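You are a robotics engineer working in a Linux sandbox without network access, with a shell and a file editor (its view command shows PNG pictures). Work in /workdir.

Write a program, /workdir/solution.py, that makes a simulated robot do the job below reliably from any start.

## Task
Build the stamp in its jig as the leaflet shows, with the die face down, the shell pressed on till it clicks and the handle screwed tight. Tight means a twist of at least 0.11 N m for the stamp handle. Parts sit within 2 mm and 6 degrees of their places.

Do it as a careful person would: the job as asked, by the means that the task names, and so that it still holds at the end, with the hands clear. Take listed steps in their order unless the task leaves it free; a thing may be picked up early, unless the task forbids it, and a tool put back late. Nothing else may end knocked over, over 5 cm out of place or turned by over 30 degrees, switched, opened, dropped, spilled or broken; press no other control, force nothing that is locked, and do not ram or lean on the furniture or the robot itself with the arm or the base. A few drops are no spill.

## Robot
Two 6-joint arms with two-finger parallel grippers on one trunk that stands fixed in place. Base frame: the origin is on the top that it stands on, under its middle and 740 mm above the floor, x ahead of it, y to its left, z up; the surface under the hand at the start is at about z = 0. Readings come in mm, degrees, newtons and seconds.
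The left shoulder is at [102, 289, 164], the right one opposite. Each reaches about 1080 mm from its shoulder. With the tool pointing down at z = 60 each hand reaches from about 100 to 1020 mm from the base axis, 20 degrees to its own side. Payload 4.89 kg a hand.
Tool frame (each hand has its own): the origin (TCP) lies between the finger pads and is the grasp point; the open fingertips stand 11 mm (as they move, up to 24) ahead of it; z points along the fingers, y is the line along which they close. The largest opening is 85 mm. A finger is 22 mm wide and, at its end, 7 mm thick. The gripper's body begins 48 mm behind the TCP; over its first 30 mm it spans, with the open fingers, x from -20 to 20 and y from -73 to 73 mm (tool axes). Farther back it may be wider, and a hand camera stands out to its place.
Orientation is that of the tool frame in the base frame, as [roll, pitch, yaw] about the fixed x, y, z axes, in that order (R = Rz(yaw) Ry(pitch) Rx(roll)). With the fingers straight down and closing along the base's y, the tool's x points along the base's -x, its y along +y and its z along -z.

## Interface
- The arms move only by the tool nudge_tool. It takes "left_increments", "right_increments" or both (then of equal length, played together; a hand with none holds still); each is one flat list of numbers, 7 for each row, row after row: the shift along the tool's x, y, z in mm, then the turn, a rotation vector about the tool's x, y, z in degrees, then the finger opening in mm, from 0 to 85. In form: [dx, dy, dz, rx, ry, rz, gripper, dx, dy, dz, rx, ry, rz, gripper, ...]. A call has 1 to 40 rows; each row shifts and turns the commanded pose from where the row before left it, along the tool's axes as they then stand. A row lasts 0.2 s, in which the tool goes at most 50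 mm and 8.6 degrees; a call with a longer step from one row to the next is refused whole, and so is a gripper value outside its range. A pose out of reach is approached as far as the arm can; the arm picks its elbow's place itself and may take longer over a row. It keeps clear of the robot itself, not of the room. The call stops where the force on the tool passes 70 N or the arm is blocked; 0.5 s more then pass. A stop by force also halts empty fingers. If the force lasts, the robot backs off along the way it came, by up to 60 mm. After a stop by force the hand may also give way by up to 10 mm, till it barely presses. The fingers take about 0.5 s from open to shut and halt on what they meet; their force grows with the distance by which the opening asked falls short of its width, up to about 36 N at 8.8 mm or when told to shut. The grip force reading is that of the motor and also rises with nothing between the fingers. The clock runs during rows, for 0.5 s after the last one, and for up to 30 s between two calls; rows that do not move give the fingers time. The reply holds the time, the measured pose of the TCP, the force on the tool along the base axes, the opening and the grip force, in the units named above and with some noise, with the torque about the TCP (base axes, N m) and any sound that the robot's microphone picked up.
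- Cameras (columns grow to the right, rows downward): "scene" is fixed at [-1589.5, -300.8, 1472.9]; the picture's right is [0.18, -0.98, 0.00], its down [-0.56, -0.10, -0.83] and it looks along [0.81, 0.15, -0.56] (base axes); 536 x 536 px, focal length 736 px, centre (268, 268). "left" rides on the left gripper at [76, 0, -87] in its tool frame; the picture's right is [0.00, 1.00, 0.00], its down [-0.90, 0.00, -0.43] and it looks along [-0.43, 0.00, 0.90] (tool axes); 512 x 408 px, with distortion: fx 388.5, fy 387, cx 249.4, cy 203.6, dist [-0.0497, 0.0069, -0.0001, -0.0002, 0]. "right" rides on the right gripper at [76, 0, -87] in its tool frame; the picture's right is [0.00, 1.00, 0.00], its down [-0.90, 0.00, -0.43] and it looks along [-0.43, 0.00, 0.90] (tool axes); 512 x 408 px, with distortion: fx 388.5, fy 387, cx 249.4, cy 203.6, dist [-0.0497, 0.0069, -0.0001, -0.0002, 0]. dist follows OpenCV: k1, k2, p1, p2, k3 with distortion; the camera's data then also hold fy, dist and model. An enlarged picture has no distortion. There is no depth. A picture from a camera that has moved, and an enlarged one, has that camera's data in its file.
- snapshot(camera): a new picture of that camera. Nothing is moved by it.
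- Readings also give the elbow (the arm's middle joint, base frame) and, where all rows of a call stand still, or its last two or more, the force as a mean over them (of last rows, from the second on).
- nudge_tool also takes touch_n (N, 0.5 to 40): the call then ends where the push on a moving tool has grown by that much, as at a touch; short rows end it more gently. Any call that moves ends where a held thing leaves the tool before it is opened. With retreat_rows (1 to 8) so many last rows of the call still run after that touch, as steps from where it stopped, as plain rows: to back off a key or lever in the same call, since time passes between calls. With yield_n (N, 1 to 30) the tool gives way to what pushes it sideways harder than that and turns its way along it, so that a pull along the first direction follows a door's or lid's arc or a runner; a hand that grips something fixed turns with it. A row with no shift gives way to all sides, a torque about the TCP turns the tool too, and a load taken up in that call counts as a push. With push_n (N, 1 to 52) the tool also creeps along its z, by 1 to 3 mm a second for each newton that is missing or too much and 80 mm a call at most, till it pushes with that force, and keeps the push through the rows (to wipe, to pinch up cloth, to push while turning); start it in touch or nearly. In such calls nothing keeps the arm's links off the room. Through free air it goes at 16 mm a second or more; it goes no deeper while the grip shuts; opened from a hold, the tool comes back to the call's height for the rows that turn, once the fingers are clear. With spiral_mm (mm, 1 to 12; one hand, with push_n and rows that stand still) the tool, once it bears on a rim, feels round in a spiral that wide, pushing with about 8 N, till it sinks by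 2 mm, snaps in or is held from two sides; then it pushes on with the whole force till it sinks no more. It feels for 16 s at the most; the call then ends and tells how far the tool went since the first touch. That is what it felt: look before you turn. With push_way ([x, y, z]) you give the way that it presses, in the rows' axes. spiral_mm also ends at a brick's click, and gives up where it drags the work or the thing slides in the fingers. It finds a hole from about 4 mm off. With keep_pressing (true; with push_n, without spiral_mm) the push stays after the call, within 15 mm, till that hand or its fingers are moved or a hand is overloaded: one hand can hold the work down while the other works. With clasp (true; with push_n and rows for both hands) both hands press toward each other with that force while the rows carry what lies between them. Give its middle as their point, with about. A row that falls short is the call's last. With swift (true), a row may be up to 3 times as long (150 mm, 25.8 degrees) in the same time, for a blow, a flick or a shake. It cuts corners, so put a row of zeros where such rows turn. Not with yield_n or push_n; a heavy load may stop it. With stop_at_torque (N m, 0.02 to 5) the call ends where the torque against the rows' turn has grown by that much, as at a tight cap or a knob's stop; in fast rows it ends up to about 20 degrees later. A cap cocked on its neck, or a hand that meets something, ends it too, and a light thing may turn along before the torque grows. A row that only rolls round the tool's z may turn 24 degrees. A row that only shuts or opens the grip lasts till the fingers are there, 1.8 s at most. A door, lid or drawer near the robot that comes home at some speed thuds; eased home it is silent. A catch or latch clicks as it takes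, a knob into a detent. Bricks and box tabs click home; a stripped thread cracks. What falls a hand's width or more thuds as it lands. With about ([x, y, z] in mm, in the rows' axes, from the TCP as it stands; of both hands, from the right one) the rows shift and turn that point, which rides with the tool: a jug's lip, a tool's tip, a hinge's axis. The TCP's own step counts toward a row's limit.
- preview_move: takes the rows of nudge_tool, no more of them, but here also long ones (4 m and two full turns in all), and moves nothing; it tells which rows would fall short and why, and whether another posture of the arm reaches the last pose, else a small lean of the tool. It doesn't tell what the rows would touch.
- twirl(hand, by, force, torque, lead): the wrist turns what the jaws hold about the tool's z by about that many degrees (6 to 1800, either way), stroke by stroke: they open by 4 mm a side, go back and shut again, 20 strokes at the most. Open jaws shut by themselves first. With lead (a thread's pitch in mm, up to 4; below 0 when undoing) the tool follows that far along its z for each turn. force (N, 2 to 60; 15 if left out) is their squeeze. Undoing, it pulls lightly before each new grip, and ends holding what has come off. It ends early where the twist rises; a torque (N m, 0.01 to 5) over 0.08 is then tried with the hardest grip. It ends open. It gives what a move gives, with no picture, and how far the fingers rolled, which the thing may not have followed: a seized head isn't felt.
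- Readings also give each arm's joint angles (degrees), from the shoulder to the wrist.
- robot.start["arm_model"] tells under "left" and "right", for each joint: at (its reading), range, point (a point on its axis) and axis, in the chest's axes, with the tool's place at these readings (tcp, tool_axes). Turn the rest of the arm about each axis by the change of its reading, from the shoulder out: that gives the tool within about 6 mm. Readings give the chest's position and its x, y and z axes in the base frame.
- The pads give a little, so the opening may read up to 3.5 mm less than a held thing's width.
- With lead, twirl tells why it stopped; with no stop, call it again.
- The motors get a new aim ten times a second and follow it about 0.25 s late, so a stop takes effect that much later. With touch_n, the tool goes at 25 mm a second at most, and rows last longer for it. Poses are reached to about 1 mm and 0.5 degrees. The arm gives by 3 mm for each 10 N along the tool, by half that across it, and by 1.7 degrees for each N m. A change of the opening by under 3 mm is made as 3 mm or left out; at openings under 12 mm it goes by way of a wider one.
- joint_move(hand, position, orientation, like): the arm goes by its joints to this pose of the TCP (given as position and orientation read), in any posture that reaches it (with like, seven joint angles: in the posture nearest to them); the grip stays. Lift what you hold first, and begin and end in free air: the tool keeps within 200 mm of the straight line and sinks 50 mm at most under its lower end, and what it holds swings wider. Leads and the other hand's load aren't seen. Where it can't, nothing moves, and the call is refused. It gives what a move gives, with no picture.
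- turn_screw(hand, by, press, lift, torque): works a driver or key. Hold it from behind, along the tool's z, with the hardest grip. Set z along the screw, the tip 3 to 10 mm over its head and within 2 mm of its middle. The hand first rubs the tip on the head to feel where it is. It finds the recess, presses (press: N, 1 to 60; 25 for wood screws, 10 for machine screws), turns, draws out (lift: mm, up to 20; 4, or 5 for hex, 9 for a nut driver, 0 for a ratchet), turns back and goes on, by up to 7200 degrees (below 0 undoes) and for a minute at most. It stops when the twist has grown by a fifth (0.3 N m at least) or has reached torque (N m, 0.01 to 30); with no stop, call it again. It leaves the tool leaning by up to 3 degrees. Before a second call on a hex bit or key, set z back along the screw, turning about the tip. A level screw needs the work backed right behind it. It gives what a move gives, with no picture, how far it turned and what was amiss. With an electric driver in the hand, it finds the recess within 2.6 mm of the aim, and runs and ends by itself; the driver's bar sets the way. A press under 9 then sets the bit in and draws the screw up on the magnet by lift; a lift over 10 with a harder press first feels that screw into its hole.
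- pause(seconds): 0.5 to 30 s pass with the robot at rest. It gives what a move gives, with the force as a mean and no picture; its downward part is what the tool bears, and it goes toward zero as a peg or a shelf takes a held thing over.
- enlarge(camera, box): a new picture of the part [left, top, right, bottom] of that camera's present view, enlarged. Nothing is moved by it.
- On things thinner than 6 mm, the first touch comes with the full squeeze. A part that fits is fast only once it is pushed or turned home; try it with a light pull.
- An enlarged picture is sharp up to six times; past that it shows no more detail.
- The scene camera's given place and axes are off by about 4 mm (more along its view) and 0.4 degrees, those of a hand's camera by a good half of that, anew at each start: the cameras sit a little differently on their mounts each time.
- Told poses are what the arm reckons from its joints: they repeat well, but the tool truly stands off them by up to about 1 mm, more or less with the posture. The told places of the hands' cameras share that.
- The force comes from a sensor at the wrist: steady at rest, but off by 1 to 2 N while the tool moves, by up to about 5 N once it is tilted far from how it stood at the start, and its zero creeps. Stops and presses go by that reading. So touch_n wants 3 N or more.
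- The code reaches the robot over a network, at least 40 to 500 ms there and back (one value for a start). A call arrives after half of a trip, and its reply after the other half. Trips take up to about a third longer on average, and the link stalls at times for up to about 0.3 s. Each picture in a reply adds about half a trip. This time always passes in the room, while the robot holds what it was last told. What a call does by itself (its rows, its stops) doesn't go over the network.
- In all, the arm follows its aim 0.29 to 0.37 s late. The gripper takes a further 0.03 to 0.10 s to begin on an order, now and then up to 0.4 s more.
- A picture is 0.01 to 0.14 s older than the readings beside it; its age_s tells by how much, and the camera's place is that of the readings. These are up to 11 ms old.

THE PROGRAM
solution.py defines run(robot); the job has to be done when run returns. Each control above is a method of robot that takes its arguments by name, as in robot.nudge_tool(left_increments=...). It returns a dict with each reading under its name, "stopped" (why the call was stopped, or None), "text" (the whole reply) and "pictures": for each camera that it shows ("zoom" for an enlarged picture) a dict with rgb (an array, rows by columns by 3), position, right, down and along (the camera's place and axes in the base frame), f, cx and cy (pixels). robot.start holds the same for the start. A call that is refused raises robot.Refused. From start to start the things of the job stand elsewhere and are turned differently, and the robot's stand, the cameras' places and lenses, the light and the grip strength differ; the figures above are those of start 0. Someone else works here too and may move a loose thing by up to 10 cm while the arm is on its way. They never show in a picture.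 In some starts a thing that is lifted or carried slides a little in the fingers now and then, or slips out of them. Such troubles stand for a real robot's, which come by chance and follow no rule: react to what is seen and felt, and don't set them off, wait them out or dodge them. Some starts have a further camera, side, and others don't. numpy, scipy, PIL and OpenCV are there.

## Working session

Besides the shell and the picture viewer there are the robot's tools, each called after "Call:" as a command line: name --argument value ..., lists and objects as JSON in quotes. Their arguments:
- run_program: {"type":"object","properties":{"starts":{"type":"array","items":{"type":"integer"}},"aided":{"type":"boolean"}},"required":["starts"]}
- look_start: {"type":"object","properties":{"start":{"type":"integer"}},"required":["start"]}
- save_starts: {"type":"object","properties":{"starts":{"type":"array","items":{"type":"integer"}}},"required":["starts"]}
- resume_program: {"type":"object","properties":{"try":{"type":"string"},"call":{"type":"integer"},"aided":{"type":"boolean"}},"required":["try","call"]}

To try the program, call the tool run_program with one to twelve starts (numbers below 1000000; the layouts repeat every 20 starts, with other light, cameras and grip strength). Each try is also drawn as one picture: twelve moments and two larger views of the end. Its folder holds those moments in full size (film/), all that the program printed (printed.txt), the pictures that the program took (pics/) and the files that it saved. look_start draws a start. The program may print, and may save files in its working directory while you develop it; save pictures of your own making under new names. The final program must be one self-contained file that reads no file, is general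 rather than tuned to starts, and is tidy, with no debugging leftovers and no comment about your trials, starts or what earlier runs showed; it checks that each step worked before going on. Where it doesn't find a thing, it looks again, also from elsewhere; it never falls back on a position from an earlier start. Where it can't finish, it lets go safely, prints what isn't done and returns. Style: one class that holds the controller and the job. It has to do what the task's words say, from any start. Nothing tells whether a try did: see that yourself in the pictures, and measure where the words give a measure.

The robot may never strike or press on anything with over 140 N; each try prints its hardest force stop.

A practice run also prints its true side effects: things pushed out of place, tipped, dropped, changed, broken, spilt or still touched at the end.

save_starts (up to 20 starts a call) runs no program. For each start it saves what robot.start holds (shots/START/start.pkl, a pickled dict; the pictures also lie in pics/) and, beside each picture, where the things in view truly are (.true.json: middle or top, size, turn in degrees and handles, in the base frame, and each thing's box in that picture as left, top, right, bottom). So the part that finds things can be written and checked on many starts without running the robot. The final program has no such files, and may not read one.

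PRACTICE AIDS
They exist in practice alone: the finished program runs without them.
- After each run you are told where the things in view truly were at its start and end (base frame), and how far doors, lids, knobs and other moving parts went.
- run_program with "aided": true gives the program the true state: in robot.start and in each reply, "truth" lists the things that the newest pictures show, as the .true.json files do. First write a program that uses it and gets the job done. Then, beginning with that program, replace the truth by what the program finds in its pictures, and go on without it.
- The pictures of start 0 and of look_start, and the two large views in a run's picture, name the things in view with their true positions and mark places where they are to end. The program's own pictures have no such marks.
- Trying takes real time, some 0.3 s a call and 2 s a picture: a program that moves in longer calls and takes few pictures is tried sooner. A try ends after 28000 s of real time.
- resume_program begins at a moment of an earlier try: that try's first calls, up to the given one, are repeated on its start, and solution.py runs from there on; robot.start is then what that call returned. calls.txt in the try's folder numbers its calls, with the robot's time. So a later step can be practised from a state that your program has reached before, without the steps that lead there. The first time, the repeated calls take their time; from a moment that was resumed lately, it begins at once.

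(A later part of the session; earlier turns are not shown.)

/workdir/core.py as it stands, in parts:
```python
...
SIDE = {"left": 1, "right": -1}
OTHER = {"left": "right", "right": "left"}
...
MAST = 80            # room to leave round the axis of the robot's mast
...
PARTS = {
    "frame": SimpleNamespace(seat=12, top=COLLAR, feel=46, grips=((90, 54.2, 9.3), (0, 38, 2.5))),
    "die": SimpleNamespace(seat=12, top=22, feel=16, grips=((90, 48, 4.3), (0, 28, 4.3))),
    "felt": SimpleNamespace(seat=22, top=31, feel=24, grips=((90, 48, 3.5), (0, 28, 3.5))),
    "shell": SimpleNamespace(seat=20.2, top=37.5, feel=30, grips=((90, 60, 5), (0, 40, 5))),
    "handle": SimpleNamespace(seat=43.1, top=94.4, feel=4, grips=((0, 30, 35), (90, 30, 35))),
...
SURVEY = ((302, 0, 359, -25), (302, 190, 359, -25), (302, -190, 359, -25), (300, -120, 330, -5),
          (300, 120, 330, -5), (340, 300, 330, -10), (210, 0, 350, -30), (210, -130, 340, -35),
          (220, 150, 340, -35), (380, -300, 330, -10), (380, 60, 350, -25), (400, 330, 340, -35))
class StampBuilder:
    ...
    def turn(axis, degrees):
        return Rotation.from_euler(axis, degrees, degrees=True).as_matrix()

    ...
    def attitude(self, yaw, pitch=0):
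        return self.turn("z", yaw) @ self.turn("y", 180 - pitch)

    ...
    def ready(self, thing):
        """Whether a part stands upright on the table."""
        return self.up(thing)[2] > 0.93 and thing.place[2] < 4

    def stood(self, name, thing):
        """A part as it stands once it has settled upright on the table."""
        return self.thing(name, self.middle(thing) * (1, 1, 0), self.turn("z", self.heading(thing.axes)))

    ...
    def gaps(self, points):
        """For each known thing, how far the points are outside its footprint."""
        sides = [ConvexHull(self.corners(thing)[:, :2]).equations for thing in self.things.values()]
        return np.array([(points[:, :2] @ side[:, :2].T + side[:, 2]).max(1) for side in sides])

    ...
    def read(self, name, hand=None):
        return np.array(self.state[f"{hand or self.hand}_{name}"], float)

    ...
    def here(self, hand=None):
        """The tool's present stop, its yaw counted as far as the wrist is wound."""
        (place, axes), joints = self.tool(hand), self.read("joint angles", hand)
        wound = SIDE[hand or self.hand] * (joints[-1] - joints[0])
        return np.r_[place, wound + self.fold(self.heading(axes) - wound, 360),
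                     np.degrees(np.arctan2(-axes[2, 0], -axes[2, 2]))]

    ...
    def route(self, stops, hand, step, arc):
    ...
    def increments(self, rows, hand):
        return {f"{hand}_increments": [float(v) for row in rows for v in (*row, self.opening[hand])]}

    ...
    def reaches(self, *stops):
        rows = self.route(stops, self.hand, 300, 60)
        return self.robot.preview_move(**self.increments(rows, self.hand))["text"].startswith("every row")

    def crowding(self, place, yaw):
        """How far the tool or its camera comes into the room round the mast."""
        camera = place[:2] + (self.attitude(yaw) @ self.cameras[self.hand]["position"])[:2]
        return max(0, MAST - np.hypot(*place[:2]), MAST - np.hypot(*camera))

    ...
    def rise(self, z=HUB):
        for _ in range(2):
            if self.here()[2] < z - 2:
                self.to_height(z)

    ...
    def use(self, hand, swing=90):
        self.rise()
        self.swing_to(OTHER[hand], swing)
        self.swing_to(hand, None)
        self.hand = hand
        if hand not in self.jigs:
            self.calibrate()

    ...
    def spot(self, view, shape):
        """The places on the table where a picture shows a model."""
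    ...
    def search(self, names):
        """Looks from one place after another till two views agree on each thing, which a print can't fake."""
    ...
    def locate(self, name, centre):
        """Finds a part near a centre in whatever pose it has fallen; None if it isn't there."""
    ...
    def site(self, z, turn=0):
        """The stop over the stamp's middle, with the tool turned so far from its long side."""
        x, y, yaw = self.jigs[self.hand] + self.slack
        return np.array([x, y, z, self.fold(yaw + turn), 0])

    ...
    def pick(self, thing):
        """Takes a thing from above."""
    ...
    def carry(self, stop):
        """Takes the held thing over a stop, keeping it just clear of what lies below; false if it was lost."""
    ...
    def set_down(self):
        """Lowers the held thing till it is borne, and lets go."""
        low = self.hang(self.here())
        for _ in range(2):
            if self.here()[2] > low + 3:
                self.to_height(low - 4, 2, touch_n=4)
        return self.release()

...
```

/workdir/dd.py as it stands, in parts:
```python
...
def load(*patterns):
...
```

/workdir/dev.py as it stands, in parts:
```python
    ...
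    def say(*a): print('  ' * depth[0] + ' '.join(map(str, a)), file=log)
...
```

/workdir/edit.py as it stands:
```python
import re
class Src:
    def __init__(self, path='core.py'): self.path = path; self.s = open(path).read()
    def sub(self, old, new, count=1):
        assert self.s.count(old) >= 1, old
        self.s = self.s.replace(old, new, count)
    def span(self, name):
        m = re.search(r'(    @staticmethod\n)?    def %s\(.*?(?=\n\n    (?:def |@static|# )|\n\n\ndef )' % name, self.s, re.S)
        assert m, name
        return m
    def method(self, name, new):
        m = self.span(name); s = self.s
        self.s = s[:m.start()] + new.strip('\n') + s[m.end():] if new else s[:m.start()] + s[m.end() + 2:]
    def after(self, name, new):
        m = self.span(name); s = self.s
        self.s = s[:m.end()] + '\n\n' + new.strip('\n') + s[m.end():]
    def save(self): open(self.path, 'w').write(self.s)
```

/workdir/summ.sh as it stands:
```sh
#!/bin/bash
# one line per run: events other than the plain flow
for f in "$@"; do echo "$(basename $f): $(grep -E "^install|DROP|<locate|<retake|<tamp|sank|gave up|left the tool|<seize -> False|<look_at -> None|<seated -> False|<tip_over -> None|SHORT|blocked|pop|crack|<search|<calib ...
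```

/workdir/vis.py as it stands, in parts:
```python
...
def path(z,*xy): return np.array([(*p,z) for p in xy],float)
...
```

```bash
cd /workdir && sed -n '21,38p;72,99p' runs/043_start307/calls.txt | awk '{printf "%s:%s ", $1, $4}'; echo; python - <<'E'
import json,glob
for f in sorted(glob.glob('/workdir/runs/043_start307/pics/*_right.json'))[:22]:
    d=json.load(open(f)); print(f[-14:], [round(v) for v in d['position']], [round(v,2) for v in d['along']])
E
(cat core.py; cat <<'E'


def run(robot):
    b = StampBuilder.__new__(StampBuilder)
    b.robot, b.state, b.hand, b.opening = robot, robot.start, "right", dict(left=85., right=85.)
    print(b.read("joint angles"), b.read("joint angles", "left"), b.here(), b.here("left"))
    for x, y, z, pitch in SURVEY:
        rows = b.route([(x, y, z, 0, pitch)], "right", 300, 60)
        print((x, y, z, pitch), robot.preview_move(**b.increments(rows, "right"))["text"][:170])
E
) > solution.py
```

```text
21:nudge_tool 22:nudge_tool 23:preview_move 24:nudge_tool 25:snapshot 26:preview_move 27:nudge_tool 28:snapshot 29:preview_move 30:nudge_tool 31:snapshot 32:preview_move 33:nudge_tool 34:snapshot 35:preview_move 36:nudge_tool 37:snapshot 38:nudge_tool 72:nudge_tool 73:preview_move 74:nudge_tool 75:snapshot 76:preview_move 77:preview_move 78:nudge_tool 79:snapshot 80:preview_move 81:nudge_tool 82:snapshot 83:preview_move 84:preview_move 85:preview_move 86:nudge_tool 87:snapshot 88:preview_move 89:nudge_tool 90:snapshot 91:preview_move 92:preview_move 93:nudge_tool 94:snapshot 95:preview_move 96:nudge_tool 97:snapshot 98:preview_move 99:nudge_tool 
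000_right.json [484, -48, 327] [0.43, 0.0, -0.9]
008_right.json [271, 1, 470] [0.01, 0.0, -1.0]
012_right.json [271, 191, 469] [0.01, -0.0, -1.0]
031_right.json [272, 0, 470] [0.01, 0.0, -1.0]
035_right.json [270, 192, 469] [0.01, -0.0, -1.0]
039_right.json [270, -190, 469] [0.01, 0.0, -1.0]
042_right.json [233, -119, 424] [0.35, -0.0, -0.94]
046_right.json [232, 120, 423] [0.35, 0.0, -0.94]
062_right.json [159, 48, 172] [-0.4, 0.14, -0.9]
095_right.json [271, 1, 470] [0.01, 0.0, -1.0]
100_right.json [270, -189, 470] [0.01, 0.0, -1.0]
103_right.json [233, -120, 424] [0.35, 0.0, -0.94]
109_right.json [189, 2, 463] [-0.08, -0.0, -1.0]
112_right.json [198, -130, 454] [-0.16, 0.0, -0.99]
116_right.json [321, -299, 429] [0.26, -0.0, -0.96]
120_right.json [348, 60, 462] [0.01, 0.0, -1.0]
167_right.json [269, 0, 470] [0.01, 0.0, -1.0]
171_right.json [271, -189, 471] [0.01, -0.0, -1.0]
175_right.json [232, -119, 423] [0.35, 0.0, -0.94]
180_right.json [189, 0, 463] [-0.08, 0.0, -1.0]
183_right.json [199, -129, 455] [-0.16, -0.0, -0.99]
187_right.json [320, -299, 428] [0.27, 0.0, -0.96]
```

Call:
resume_program --try "runs/043_start307" --call 74 --aided true

```text
start 307: the program ran to its end; ended at 150 s after 12 calls; force stops 0; side effects: none; picture: runs/044_start307/film.png
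truly, at the start (base frame, mm): stamp frame middle [293.0, -92.0, 8.0], turned -22.0 degrees; stamp die middle [313.0, 197.0, 5.0], turned -15.0 degrees; ink felt middle [437.0, 344.0, 5.0], turned 114.0 degrees; stamp shell middle [404.0, 208.0, 14.0], turned -130.0 degrees; stamp handle middle [362.0, -110.0, 14.0], turned 170.0 degrees; leaflet middle [633.0, 218.0, 133.0], turned -80.0 degrees; pack of photo paper middle [662.0, 657.0, 39.0], turned -93.0 degrees; pack of photo paper middle [660.0, 660.0, 13.0], turned -86.0 degrees
truly, at the end (base frame, mm): stamp frame middle [293.0, -92.0, 8.0], turned -22.0 degrees; stamp die middle [77.0, -74.0, 5.0], turned -15.0 degrees; ink felt middle [437.0, 344.0, 5.0], turned 114.0 degrees; stamp shell middle [404.0, 208.0, 14.0], turned -130.0 degrees; stamp handle middle [101.0, 67.0, 14.0], turned 49.0 degrees
[36.3  5.6  0.  80.4 65.5 75.4 33.6] [-91.8 -36.5   0.  106.2  69.9  90.1 -91.7] [ 3.02400000e+02  1.00000000e-01  3.59200000e+02  5.77381386e-02
 -2.50000334e+01] [ 1.86800000e+02  6.39700000e+02  3.99400000e+02 -3.49065496e-04
 -2.00000305e-01]
(302, 0, 359, -25) every row is in reach
(302, 190, 359, -25) right hand would fall short: row 1 (row 1: the arm would meet the other arm; short by 93.0 mm and 0.0 degrees; no clear posture reaches the last pose from here)
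(302, -190, 359, -25) every row is in reach
(300, -120, 330, -5) every row is in reach
(300, 120, 330, -5) right hand would fall short: row 1 (row 1: the arm would meet the other arm; short by 30.0 mm and 5.0 degrees; no clear posture reaches the last pose from here; it does w
(340, 300, 330, -10) right hand would fall short: row 1, 2 (row 1: the arm would meet the other arm; short by 55.0 mm and 3.0 degrees; another posture of the arm reaches the last pose)
(210, 0, 350, -30) every row is in reach
(210, -130, 340, -35) every row is in reach
(220, 150, 340, -35) right hand would fall short: row 1 (row 1: the arm would meet the other arm; short by 77.0 mm and 5.0 degrees; no clear posture reaches the last pose from here)
(380, -300, 330, -10) every row is in reach
(380, 60, 350, -25) every row is in reach
(400, 330, 340, -35) right hand would fall short: row 2 (row 2: joint 3 at its end (1 is at the shoulder); short by 87.0 mm and 2.0 degrees; no clear posture reaches the last pose from here;
```

```bash
cd /workdir && grep -lE "^ *swing_to\((left|right),(-30|120)" runs/0{30,34,35,38,39,42}_*/log.txt | tr '\n' ' '; echo; cat > e45.py <<'E'
from edit import Src
s = Src()
s.method('find', '''
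    def find(self, name, near):
        """Where a part is: as remembered, or else near where something went wrong, or else anywhere."""
        thing = self.things.pop(name, None)
        if near is not None:
            thing = self.locate(name, near)
        if thing:
            return thing
        fallen = []
        for hand in (self.hand, OTHER[self.hand]):
            self.use(hand)
            self.search(self.todo)
            if name in self.things:
                thing = self.things.pop(name)
                return near is not None and self.locate(name, thing.place) or thing
            for centre in (self.left_at, self.site(0)):
                thing = centre is not None and self.locate(name, centre)
                if thing and thing.score > 0.5:
                    return thing
                if thing:
                    fallen.append(thing)
        if not fallen:
            raise RuntimeError(f"the {name} is nowhere to be seen")
        return max(fallen, key=lambda thing: thing.score)
''')
s.sub('''        if thing.score < 0.35:
            return None
        return self.stood(name, thing) if self.ready(thing) else thing
''', '''        if self.ready(thing):
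            vars(thing).update(vars(self.stood(name, thing)))
        return thing if thing.score > 0.35 else None
''')
s.save()
E
python e45.py; cat >> mast.py <<'E'
    move0, skip = b.move, [2]
    def move(*a, **k):
        if skip[0]: skip[0] -= 1; return True
        return move0(*a, **k)
    b.move = move
E
grep -h "^ *pose" runs/03[4589]_*/log.txt | wc -l; (cat core.py; echo "SEED = 1"; cat mast.py dev.py) > solution.py
```

```text
runs/030_start10/log.txt runs/030_start14/log.txt runs/030_start19/log.txt runs/034_start39/log.txt runs/035_start39/log.txt runs/042_start1014/log.txt 
736
```

Call:
run_program --starts '[301,305,307,310,313,302,304,306,309,311]' --aided true

```text
start 301: the program ran to its end; ended at 673 s after 310 calls; force stops 0; side effects: none; picture: runs/045_start301/film.png
truly, at the start (base frame, mm): stamp frame middle [431.0, 134.0, 8.0], turned -94.0 degrees; stamp die middle [114.0, 65.0, 5.0], turned -149.0 degrees; ink felt middle [346.0, 136.0, 5.0], turned -87.0 degrees; stamp shell middle [273.0, -138.0, 14.0], turned -166.0 degrees; stamp handle middle [463.0, 25.0, 14.0], turned -35.0 degrees; leaflet middle [630.0, 107.0, 133.0], turned -88.0 degrees; pack of photo paper middle [662.0, 557.0, 39.0], turned -93.0 degrees; pack of photo paper middle [660.0, 560.0, 13.0], turned -86.0 degrees
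truly, at the end (base frame, mm): stamp frame middle [340.0, 0.0, 20.0], turned -91.0 degrees; stamp die middle [340.0, 0.0, 17.0], turned -91.0 degrees; ink felt middle [340.0, 0.0, 27.0], turned -91.0 degrees; stamp shell middle [340.0, 0.0, 33.0], turned -91.0 degrees; stamp handle middle [340.0, 0.0, 66.0], turned 108.0 degrees; leaflet middle [630.0, 107.0, 133.0], turned -88.0 degrees
The stamp is built.

start 305: the program ran to its end; ended at 632 s after 297 calls; force stops 0; side effects: none; picture: runs/045_start305/film.png
truly, at the start (base frame, mm): stamp frame middle [128.0, 130.0, 8.0], turned -45.0 degrees; stamp die middle [174.0, 46.0, 5.0], turned -138.0 degrees; ink felt middle [336.0, 142.0, 5.0], turned 155.0 degrees; stamp shell middle [146.0, -47.0, 14.0], turned 97.0 degrees; stamp handle middle [325.0, -167.0, 14.0], turned 134.0 degrees; leaflet middle [607.0, -75.0, 133.0], turned -95.0 degrees; pack of photo paper middle [612.0, 557.0, 39.0], turned -93.0 degrees; pack of photo paper middle [610.0, 560.0, 13.0], turned -86.0 degrees
truly, at the end (base frame, mm): stamp frame middle [290.0, 0.0, 20.0], turned -91.0 degrees; stamp die middle [290.0, 0.0, 17.0], turned -91.0 degrees; ink felt middle [290.0, 0.0, 27.0], turned 89.0 degrees; stamp shell middle [290.0, 0.0, 33.0], turned 89.0 degrees; stamp handle middle [290.0, 0.0, 66.0], turned 105.0 degrees; leaflet middle [607.0, -75.0, 133.0], turned -95.0 degrees
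The stamp is built.

start 307: the program ran to its end; ended at 630 s after 314 calls; force stops 0; side effects: none; picture: runs/045_start307/film.png
truly, at the start (base frame, mm): stamp frame middle [293.0, -92.0, 8.0], turned -22.0 degrees; stamp die middle [313.0, 197.0, 5.0], turned -15.0 degrees; ink felt middle [437.0, 344.0, 5.0], turned 114.0 degrees; stamp shell middle [404.0, 208.0, 14.0], turned -130.0 degrees; stamp handle middle [362.0, -110.0, 14.0], turned 170.0 degrees; leaflet middle [633.0, 218.0, 133.0], turned -80.0 degrees; pack of photo paper middle [662.0, 657.0, 39.0], turned -93.0 degrees; pack of photo paper middle [660.0, 660.0, 13.0], turned -86.0 degrees
truly, at the end (base frame, mm): stamp frame middle [340.0, 100.0, 20.0], turned -91.0 degrees; ink felt middle [341.0, 100.0, 27.0], turned 89.0 degrees; stamp shell middle [340.0, 100.0, 33.0], turned -91.0 degrees; stamp handle middle [340.0, 100.0, 66.0], turned 114.0 degrees; leaflet middle [633.0, 218.0, 133.0], turned -80.0 degrees
The stamp is built.

start 310: the program ran to its end; ended at 647 s after 323 calls; force stops 0; side effects: none; picture: runs/045_start310/film.png
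truly, at the start (base frame, mm): stamp frame middle [312.0, -225.0, 8.0], turned -56.0 degrees; stamp die middle [472.0, 160.0, 5.0], turned 12.0 degrees; ink felt middle [220.0, 219.0, 5.0], turned 6.0 degrees; stamp shell middle [221.0, -193.0, 14.0], turned 121.0 degrees; stamp handle middle [395.0, -274.0, 14.0], turned -30.0 degrees; leaflet middle [605.0, -134.0, 133.0], turned -85.0 degrees; pack of photo paper middle [662.0, 457.0, 39.0], turned -93.0 degrees; pack of photo paper middle [660.0, 460.0, 13.0], turned -86.0 degrees
truly, at the end (base frame, mm): stamp frame middle [340.0, -100.0, 20.0], turned -91.0 degrees; stamp shell middle [340.0, -100.0, 33.0], turned 89.0 degrees; stamp handle middle [340.0, -100.0, 66.0], turned -73.0 degrees; leaflet middle [605.0, -134.0, 133.0], turned -85.0 degrees
The stamp is built.

start 313: the program ran to its end; ended at 671 s after 310 calls; force stops 0; side effects: none; picture: runs/045_start313/film.png
truly, at the start (base frame, mm): stamp frame middle [169.0, 67.0, 8.0], turned 95.0 degrees; stamp die middle [160.0, -40.0, 5.0], turned 32.0 degrees; ink felt middle [344.0, -204.0, 5.0], turned -38.0 degrees; stamp shell middle [207.0, -145.0, 14.0], turned -37.0 degrees; stamp handle middle [436.0, -88.0, 14.0], turned -124.0 degrees; leaflet middle [610.0, -91.0, 133.0], turned -91.0 degrees; box of label rolls middle [650.0, -600.0, 31.0], turned -97.0 degrees
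truly, at the end (base frame, mm): stamp frame middle [290.0, -50.0, 20.0], turned 90.0 degrees; stamp die middle [291.0, -50.0, 17.0], turned 90.0 degrees; ink felt middle [291.0, -50.0, 27.0], turned -90.0 degrees; stamp shell middle [290.0, -50.0, 33.0], turned -90.0 degrees; stamp handle middle [290.0, -50.0, 66.0], turned 118.0 degrees; leaflet middle [610.0, -91.0, 133.0], turned -91.0 degrees
The stamp is built.

start 302: the program ran to its end; ended at 655 s after 319 calls; force stops 0; side effects: none; picture: runs/045_start302/film.png
truly, at the start (base frame, mm): stamp frame middle [364.0, -183.0, 8.0], turned -37.0 degrees; stamp die middle [219.0, 137.0, 5.0], turned -94.0 degrees; ink felt middle [295.0, 175.0, 5.0], turned 61.0 degrees; stamp shell middle [206.0, 12.0, 14.0], turned -12.0 degrees; stamp handle middle [223.0, -155.0, 14.0], turned 115.0 degrees; leaflet middle [635.0, -72.0, 133.0], turned -86.0 degrees
truly, at the end (base frame, mm): stamp frame middle [340.0, -1.0, 20.0], turned -91.0 degrees; stamp die middle [340.0, 0.0, 17.0], turned -90.0 degrees; ink felt middle [340.0, -1.0, 27.0], turned 90.0 degrees; stamp shell middle [340.0, -1.0, 33.0], turned -91.0 degrees; stamp handle middle [340.0, -1.0, 66.0], turned 97.0 degrees; leaflet middle [635.0, -72.0, 133.0], turned -86.0 degrees
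The stamp is built.

start 304: the program ran to its end; ended at 708 s after 352 calls; force stops 0; side effects: none; picture: runs/045_start304/film.png
truly, at the start (base frame, mm): stamp frame middle [230.0, 94.0, 8.0], turned 131.0 degrees; stamp die middle [418.0, -46.0, 5.0], turned -133.0 degrees; ink felt middle [202.0, 210.0, 5.0], turned -12.0 degrees; stamp shell middle [222.0, -88.0, 14.0], turned -59.0 degrees; stamp handle middle [322.0, -245.0, 14.0], turned 172.0 degrees; leaflet middle [626.0, 32.0, 133.0], turned -86.0 degrees
truly, at the end (base frame, mm): stamp frame middle [340.0, 50.0, 20.0], turned 90.0 degrees; stamp shell middle [340.0, 50.0, 33.0], turned -90.0 degrees; stamp handle middle [340.0, 50.0, 66.0], turned 83.0 degrees; leaflet middle [626.0, 32.0, 133.0], turned -86.0 degrees
The stamp is built.

start 306: the program ran to its end; ended at 633 s after 292 calls; force stops 0; side effects: none; picture: runs/045_start306/film.png
truly, at the start (base frame, mm): stamp frame middle [270.0, -147.0, 8.0], turned 179.0 degrees; stamp die middle [377.0, 198.0, 5.0], turned -58.0 degrees; ink felt middle [131.0, 84.0, 5.0], turned -154.0 degrees; stamp shell middle [392.0, -59.0, 14.0], turned -168.0 degrees; stamp handle middle [381.0, -222.0, 14.0], turned 33.0 degrees; box of label rolls middle [650.0, -550.0, 31.0], turned -97.0 degrees; leaflet middle [592.0, -63.0, 133.0], turned -99.0 degrees
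truly, at the end (base frame, mm): stamp frame middle [290.0, 0.0, 20.0], turned 89.0 degrees; stamp die middle [290.0, 0.0, 17.0], turned -91.0 degrees; ink felt middle [290.0, 0.0, 27.0], turned -91.0 degrees; stamp shell middle [290.0, 0.0, 33.0], turned -91.0 degrees; stamp handle middle [290.0, 0.0, 66.0], turned -74.0 degrees; leaflet middle [592.0, -63.0, 133.0], turned -99.0 degrees
The stamp is built.

start 309: the program ran to its end; ended at 659 s after 325 calls; force stops 0; side effects: none; picture: runs/045_start309/film.png
truly, at the start (base frame, mm): pack of photo paper middle [662.0, 557.0, 39.0], turned -93.0 degrees; pack of photo paper middle [660.0, 560.0, 13.0], turned -86.0 degrees; leaflet middle [648.0, 33.0, 133.0], turned -90.0 degrees; box of label rolls middle [700.0, -550.0, 31.0], turned -97.0 degrees
truly, at the end (base frame, mm): stamp frame middle [340.0, 1.0, 20.0], turned 90.0 degrees; stamp shell middle [340.0, 1.0, 33.0], turned -90.0 degrees; stamp handle middle [340.0, 1.0, 66.0], turned 97.0 degrees; leaflet middle [648.0, 33.0, 133.0], turned -90.0 degrees
The stamp is built.

start 311: the program ran to its end; ended at 592 s after 299 calls; force stops 0; side effects: none; picture: runs/045_start311/film.png
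truly, at the start (base frame, mm): stamp die middle [414.0, 315.0, 5.0], turned -33.0 degrees; leaflet middle [503.0, -134.0, 133.0], turned -91.0 degrees; pack of photo paper middle [562.0, 557.0, 39.0], turned -93.0 degrees
truly, at the end (base frame, mm): stamp frame middle [240.0, 0.0, 20.0], turned 89.0 degrees; stamp shell middle [240.0, 0.0, 33.0], turned -91.0 degrees; stamp handle middle [240.0, 0.0, 66.0], turned 116.0 degrees; leaflet middle [511.0, -141.0, 133.0], turned -93.0 degrees
The stamp is built.
```

```bash
cd /workdir && cp final_041.py solution.py && ./summ.sh runs/045_* | cut -c1-300; grep -H LAID runs/045_*/log.txt | cut -c10-100
```

```text
045_start301: s cal s slip cF |fr s |di slip cF tamp |fe |sh slip |ha 
045_start302: s cal s |fr s spiral |di |fe |sh slip |ha slip 
045_start304: s cal s |fr s |di |fe |sh |ha cF L85 gone L0 slip 
045_start305: s cal s |fr s |di |fe |sh slip |ha 
045_start306: s cal s |fr s |di |fe |sh slip |ha 
045_start307: s cal s |fr s |di |fe |sh |ha 
045_start309: s cal s |fr s |di |fe |sh |ha 
045_start310: s cal s |fr s |di |fe |sh |ha 
045_start311: s cal s gone |fr s |di |fe |sh cal |ha 
045_start313: s cal s |fr s |di |fe |sh slip |ha 
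start301/log.txt:LAID die [113.7  64.8  25.9 -58.5  -0. ]
start301/log.txt:LAID felt [3.46700000e+02 1.35200000e+02 7.57000000e+01 2.70000000e+00
start302/log.txt:LAID felt [ 81.9        -73.          25.8         77.8994764   -0.1000013
start302/log.txt:LAID die [ 72.3  89.5  25.7 -98.6   0.2]
start304/log.txt:LAID frame [ 63.7 -86.9  29.9  66.2  -0.3]
start304/log.txt:LAID felt [ 92.8         64.4         24.3        -84.30069814   0.1000024
start305/log.txt:LAID felt [ 85.1  70.7  25.2 -79.2  -0. ]
start306/log.txt:LAID shell [ 53.8        -88.7         23.5         91.0010472   -0.200002
start307/log.txt:LAID handle [ 87.5         74.1         30.         160.19965093  -0.20000
start307/log.txt:LAID die [ 77.5        -74.3         25.5         45.8005236    0.30000046
start309/log.txt:LAID frame [ 74.8  84.6  29.5 138.5   0.3]
start309/log.txt:LAID felt [ 60.5        -94.6         24.9         32.49965093  -0.2000003
start310/log.txt:LAID frame [ 92.9         41.2         29.9        173.7015708   -0.300004
start310/log.txt:LAID shell [ 77.4        -73.5         23.4        106.79965093  -0.200000
start313/log.txt:LAID handle [ 70.1        -85.3         30.3         69.40034907  -0.20000
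start313/log.txt:LAID frame [ 92.2         66.6         29.6        -53.99982547  -0.100000
```

```bash
cd /workdir && grep -vE "swing_to|BADGE|spot" runs/045_start311/log.txt | cut -c1-200 | head -24; python - <<'E'
import json,glob,os
for f in sorted(glob.glob('/workdir/runs/045_start311/pics/*.true.json')):
    d=json.load(open(f))
    for t in (d if isinstance(d,list) else d.get('things',d)):
        if isinstance(t,dict) and 'leaflet' in t.get('name',''): print(os.path.basename(f), t.get('centre'), t.get('yaw'), t.get('size'))
E
ls runs/045_start311/pics | head -20 | tr '\n' ' '
```

```text
calibrate() t=10.4 #3
  search([jig]) t=10.4 #3
  <search -> None @[320.1,0.2,300,0,-0] w=85.3  
<calibrate -> None @[240,1,100,180.1,-0.1] w=85.3  
search([frame,die,felt,shell,handle]) t=37.2 #20
<search -> None @[319.4,-0.4,300.2,-0.2,-0.1] w=85.3  
pick(<shape=die place=[415.7,315.9,0] score=0.99 yaw=146.9>) t=69.4 #38
  choose_grip(<shape=die place=[415.7,315.9,0] score=0.99 yaw=146.9>) t=69.4 #38
  <choose_grip -> <place=[415.7,315.9,4.3] yaw=56.9 width=48 opening=64 proper=True cost=-18.5> @[241,-0.8,110.4,-0.2,-0.1] w=85.3  
  look_at(<shape=die place=[415.7,315.9,0] score=0.99 yaw=146.9>,56.9) t=71.7 #40
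    fit <shape=die place=[417.8,311.8,0] score=0.03 yaw=149> from [415.7,315.9,0] true [467,284,5] y-33.0 t0 #42
  <look_at -> None @[415,316.6,84.6,56.9,0.1] w=85.3  
<pick -> False @[415,316.6,84.6,56.9,0.1] w=85.3  
install(frame) t=78.2 #43
  search([frame,die,felt,shell,handle]) t=78.2 #43
  <search -> None @[320.6,-0.2,300.2,-0.2,0.3] w=85.3  
  pick(<shape=frame place=[135,64.6,0] score=0.86 yaw=113.1>) t=102.2 #60
    choose_grip(<shape=frame place=[135,64.6,0] score=0.86 yaw=113.1>) t=102.2 #60
    <choose_grip -> <place=[135,64.6,9.3] yaw=23.1 width=54.2 opening=70.2 proper=True cost=-17.7> @[240.7,0.8,110.5,-0.2,-0.1] w=85.3  
    look_at(<shape=frame place=[135,64.6,0] score=0.86 yaw=113.1>,23.1) t=104.3 #62
      fit <shape=frame place=[135.5,64.8,0] score=0.85 yaw=113.4> from [135,64.6,0] true [135,64,8] y113.0 t0 #64
    <look_at -> <shape=frame place=[135.5,64.8,0] score=0.85 yaw=113.4> @[134.7,64.7,87.8,23.4,0.2] w=85.3  
    seize(<shape=frame place=[135.5,64.8,0] score=0.85 yaw=113.4>,<place=[135.5,64.8,9.3] yaw=23.4 width=54.2 opening=70.2 proper=True cost=-17.8>,[135.5,64.8,29.3,23.4,0]) t=106.5 #64
    <seize -> True @[135.8,65.7,28.9,23.4,-0.3] w=54.1  
000_left.json 000_left.png 000_right.json 000_right.png 000_scene.json 000_scene.png 008_right.json 008_right.png 012_right.json 012_right.png 017_zoom.json 017_zoom.png 019_zoom.json 019_zoom.png 022_zoom.json 022_zoom.png 024_zoom.json 024_zoom.png 031_right.json 031_right.png 
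```

View /workdir/runs/045_start311/film.png

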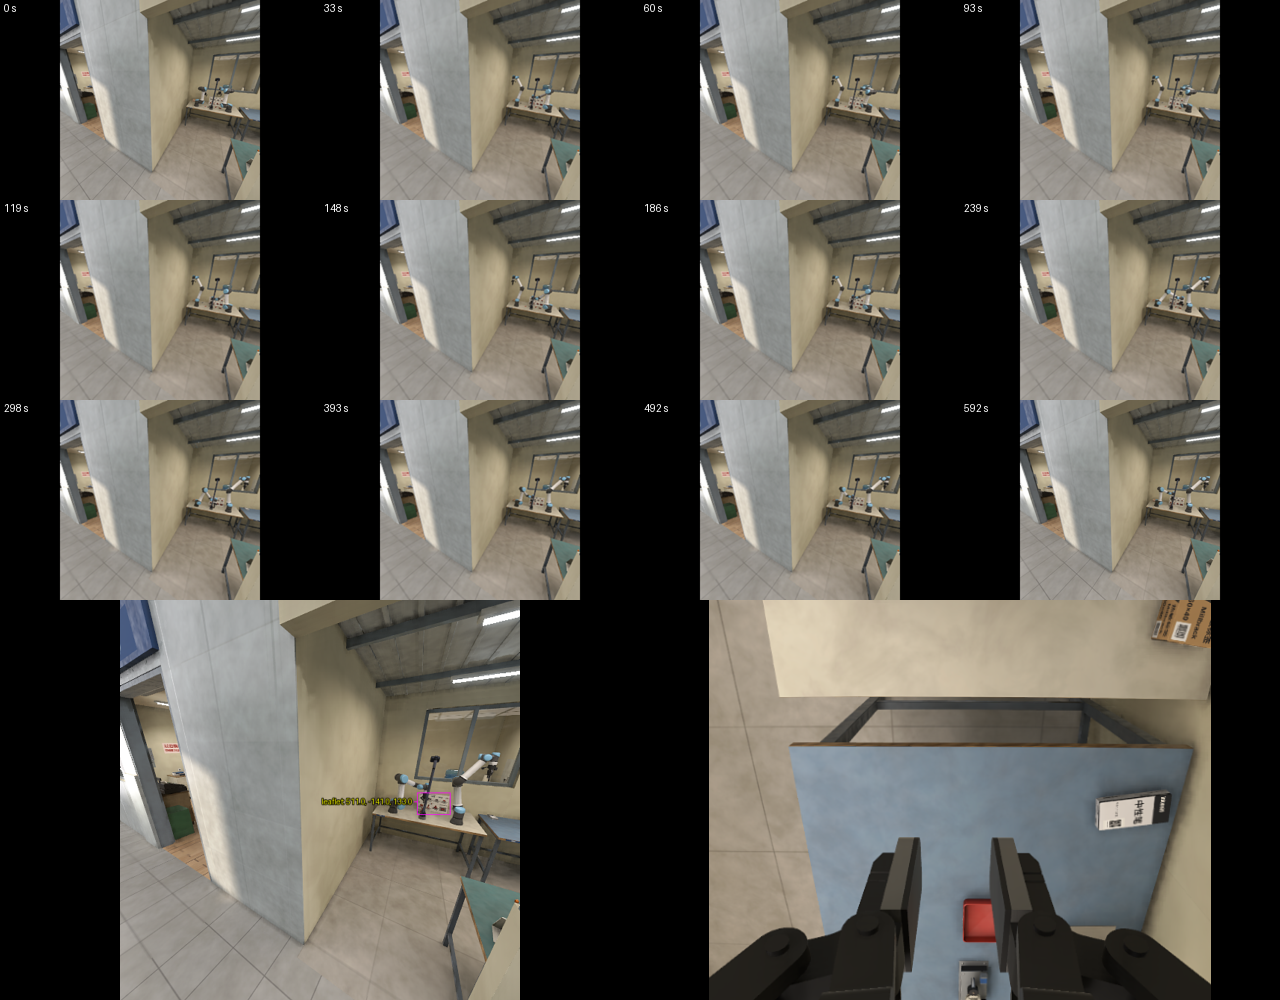

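```bash
cd /workdir && grep -E "^install|choose_grip ->|^ *carry|swing_to\((left,(None|-30|120)|right,(90|-30|120))|^ *tip_over|calibrate\(" runs/045_start311/log.txt | cut -c1-150 | uniq; grep -n "nudge_tool" runs/045_start311/calls.txt | wc -l; tail -1 runs/045_start311/calls.txt; cat > solution.py <<'E'
def run(robot):
    r = robot.snapshot(camera="scene")
    print(robot.start["time"], [(t["name"], t["centre"], t["yaw"], t.get("size")) for t in r["truth"] if t["name"] == "leaflet"], robot.start.get("right_position"), robot.start.get("left_position"))
E
```

```text
calibrate() t=10.4 #3
  <choose_grip -> <place=[415.7,315.9,4.3] yaw=56.9 width=48 opening=64 proper=True cost=-18.5> @[241,-0.8,110.4,-0.2,-0.1] w=85.3  
install(frame) t=78.2 #43
    <choose_grip -> <place=[135,64.6,9.3] yaw=23.1 width=54.2 opening=70.2 proper=True cost=-17.7> @[240.7,0.8,110.5,-0.2,-0.1] w=85.3  
    carry([241.2,0.37,0,-0.1,0]) t=112.9 #67
install(die) t=129.7 #76
    <choose_grip -> <place=[499.1,267.4,4.3] yaw=56.5 width=48 opening=64 proper=True cost=-18.5> @[240.8,1.6,110.1,-0.1,0.1] w=45.9  
    carry([241,0.76,0,-0.1,0]) t=142.3 #84
install(felt) t=162.7 #93
    <choose_grip -> <place=[147.5,157.7,3.5] yaw=53.3 width=48 opening=64 proper=True cost=-18.6> @[240.9,0.7,110,-0.1,-0.2] w=16.0  
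    carry([241.4,0.76,0,-0.1,0]) t=175.8 #101
install(shell) t=192.1 #110
      swing_to(right,90) t=195.2 #120
      swing_to(left,None) t=204.6 #121
      calibrate() t=212.4 #122
    <choose_grip -> <place=[206.2,-239.9,5] yaw=-40.2 width=60 opening=76 proper=True cost=-18.7> @[240.8,0.8,110.7,0.3,-0.2] w=85.3  
    carry([239.6,0.14,0,0.13,0]) t=244.8 #138
install(handle) t=279.0 #156
      swing_to(right,90) t=280.8 #157
      swing_to(left,None) t=280.8 #157
    <choose_grip -> <place=[244.2,-134.5,7.5] yaw=-18.3 width=30.7 opening=46.7 proper=False cost=-23.2> @[240.8,0,109.5,-0.1,0] w=30.9  
    carry([140,-80,0,-90,0]) t=290.3 #165
    tip_over(<shape=lying handle place=[140.6,-80.4,-0] yaw=-89.8>) t=300.2 #170
      carry([141,-79.1,15.5,90,-50]) t=316.8 #177
      swing_to(right,90) t=333.5 #185
      swing_to(left,None) t=333.5 #185
    <choose_grip -> <place=[141.1,-90.5,35] yaw=89.6 width=30 opening=46 proper=True cost=-18.3> @[240.8,0.7,110.2,-0.1,0.3] w=61.2  
    carry([240.7,0.24,0,90,0]) t=346.3 #192
197
299 592.0 s nudge_tool
```

Call:
resume_program --try "runs/045_start311" --call 125 --aided true

```text
start 311: the program ran to its end; ended at 218 s after 1 calls; force stops 0; side effects: none; picture: runs/046_start311/film.png
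truly, at the start (base frame, mm): stamp die middle [414.0, 315.0, 5.0], turned -33.0 degrees; leaflet middle [503.0, -134.0, 133.0], turned -91.0 degrees; pack of photo paper middle [562.0, 557.0, 39.0], turned -93.0 degrees
truly, at the end (base frame, mm): stamp frame middle [240.0, 0.0, 20.0], turned 90.0 degrees; stamp die middle [240.0, 0.0, 17.0], turned -90.0 degrees; ink felt middle [240.0, 0.0, 27.0], turned -90.0 degrees; leaflet middle [511.0, -141.0, 133.0], turned -93.0 degrees
217.6 [('leaflet', [511.0, -141.0, 133.0], -93.0, [420.0, 193.0, 265.0])] [186.0, -638.6, 670.5] [241.4, 0.3, 99.5]
```

Call:
resume_program --try "runs/045_start311" --call 76 --aided true

```text
start 311: the program ran to its end; ended at 130 s after 1 calls; force stops 0; side effects: fs frame is still touched; picture: runs/047_start311/film.png
truly, at the start (base frame, mm): stamp die middle [414.0, 315.0, 5.0], turned -33.0 degrees; leaflet middle [503.0, -134.0, 133.0], turned -91.0 degrees; pack of photo paper middle [562.0, 557.0, 39.0], turned -93.0 degrees
truly, at the end (base frame, mm): stamp frame middle [240.0, 0.0, 20.0], turned 90.0 degrees; stamp die middle [498.0, 266.0, 5.0], turned -33.0 degrees; leaflet middle [503.0, -134.0, 133.0], turned -91.0 degrees
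129.7 [('leaflet', [503.0, -134.0, 133.0], -91.0, [420.0, 193.0, 265.0])] [240.6, 0.3, 50.0] [185.5, 638.4, 669.9]
```

Call:
resume_program --try "runs/045_start311" --call 84 --aided true

```text
start 311: the program ran to its end; ended at 142 s after 1 calls; force stops 0; side effects: fs die is still touched; flash stamp leaflet is still touched; picture: runs/048_start311/film.png
truly, at the start (base frame, mm): stamp die middle [414.0, 315.0, 5.0], turned -33.0 degrees; leaflet middle [503.0, -134.0, 133.0], turned -91.0 degrees; pack of photo paper middle [562.0, 557.0, 39.0], turned -93.0 degrees
truly, at the end (base frame, mm): stamp die middle [497.0, 267.0, 5.0], turned -33.0 degrees; pack of photo paper middle [562.0, 557.0, 39.0], turned -93.0 degrees; pack of photo paper middle [560.0, 560.0, 13.0], turned -86.0 degrees; leaflet middle [511.0, -141.0, 133.0], turned -93.0 degrees
142.3 [('leaflet', [511.0, -141.0, 133.0], -93.0, [420.0, 193.0, 265.0])] [497.8, 267.0, 24.6] [185.6, 638.4, 669.9]
```

Call:
resume_program --try "runs/045_start311" --call 93 --aided true

```text
start 311: the program ran to its end; ended at 163 s after 1 calls; force stops 0; side effects: none; picture: runs/049_start311/film.png
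truly, at the start (base frame, mm): stamp die middle [414.0, 315.0, 5.0], turned -33.0 degrees; leaflet middle [503.0, -134.0, 133.0], turned -91.0 degrees; pack of photo paper middle [562.0, 557.0, 39.0], turned -93.0 degrees
truly, at the end (base frame, mm): stamp frame middle [240.0, 0.0, 20.0], turned 90.0 degrees; leaflet middle [511.0, -141.0, 133.0], turned -93.0 degrees
163.0 [('leaflet', [511.0, -141.0, 133.0], -93.0, [420.0, 193.0, 265.0])] [242.1, 2.1, 40.4] [185.6, 638.4, 669.9]
```

```bash
cd /workdir && cat > e50.py <<'E'
from edit import Src
s = Src()
s.sub('''MAST = 80            # room to leave round the axis of the robot's mast
''', '''MAST = 80            # room to leave round the axis of the robot's mast
AHEAD = 140          # so far beyond the jig, an arm that reaches across swings its wrist out towards the leaflet
''')
s.sub('''        for yaw in (-115, -60, 0, 60, 115, 170):
''', '''        for yaw in [-115, -60, 0, 60, 115] + [170] * self.by_mast(centre):
''') if False else None
s.sub('''        for yaw in (-115, -60, 0, 60, 115, 170):
            stop = np.r_[centre[:2] + 60 * self.attitude(yaw)[:2, 0], 130, yaw, 0]
            if len(views) < 5 and self.crowding(stop, yaw) < 15 and self.reaches(stop) and self.move(stop):
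''', '''        by_mast = np.hypot(*centre[:2]) < 2.5 * MAST
        for yaw in (-115, -60, 0, 60, 115) + ((170,) if by_mast else ()):
            stop = np.r_[centre[:2] + 60 * self.attitude(yaw)[:2, 0], 130, yaw, 0]
            if self.crowding(stop, yaw) < 15 and self.reaches(stop) and self.move(stop):
''')
s.sub('''        far = "right" if thing.place[1] > 0 else "left"
        for hand, swing in ((self.hand, self.swing[OTHER[self.hand]]), (OTHER[self.hand], 90), (far, -30), (far, 120)):
''', '''        far = "right" if thing.place[1] > 0 else "left"
        first = OTHER[far] if thing.place[0] > self.site(0)[0] + AHEAD else self.hand
        for hand, swing in ((first, self.swing[OTHER[first]] or 90), (OTHER[first], 90), (far, -30), (far, 120)):
''')
s.save()
E
python e50.py; cat > ahead.py <<'E'


# ---------------- development experiment: parts are first laid farther ahead ----------------
def experiment(b, truth, say):
    rng = np.random.default_rng(int(b.robot.start['pictures']['left']['rgb'].sum()) % 100003 + SEED)
    for hand in SIDE: b.move((*b.here(hand)[:2], 400, 0, 0), hand=hand)
    b.use('right'); b.search(b.todo)
    b.robot.snapshot(camera='scene'); L = truth['leaflet']; A = b.turn('z', L['yaw'])
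    names = sorted((n for n in PARTS if n in b.things), key=lambda n: -b.things[n].place[0])[:2]
    for name in names:
        thing = b.things.pop(name)
        for _ in range(200):
            angle = np.radians(rng.uniform(-50, 50)); spot = thing.place + rng.uniform(70, 100) * np.array([np.cos(angle), np.sin(angle), 0])
            u = np.abs((spot - L['centre']) @ A)
            if max(u[0] - 210, u[1] - 96) > 35 and b.gaps(spot[None]).min() > 45: break
        else: b.things[name] = thing; continue
        if not b.pick(thing): continue
        stop = np.r_[spot, b.here()[3], 0]
        if b.reaches(stop + (0, 0, 60, 0, 0), stop + (0, 0, 22, 0, 0)) and b.carry(stop): b.things[name] = b.set_down()
        if b.held: b.things[name] = b.set_down()
        where = b.here()[:4].round().tolist(); b.rise(); b.move((260, 0, 130, 0, 0)); b.robot.snapshot(camera='scene')
        say('LAID', name, b.hand, where, 'leaflet', L['centre'], '->', truth['leaflet']['centre'])
    b.things = {k: v for k, v in b.things.items() if k not in PARTS}; b.missed = []
    b.move((320, 0, 350, 0, 0)); b.use('right')
    move0, skip = b.move, [2]
    def move(*a, **k):
        if skip[0]: skip[0] -= 1; return True
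        return move0(*a, **k)
    b.move = move
E
(cat core.py; echo "SEED = 1"; cat ahead.py dev.py) > solution.py; python -c "import ast;ast.parse(open('/workdir/solution.py').read())"; awk 'length>120' core.py
```

```text
(no output)
```

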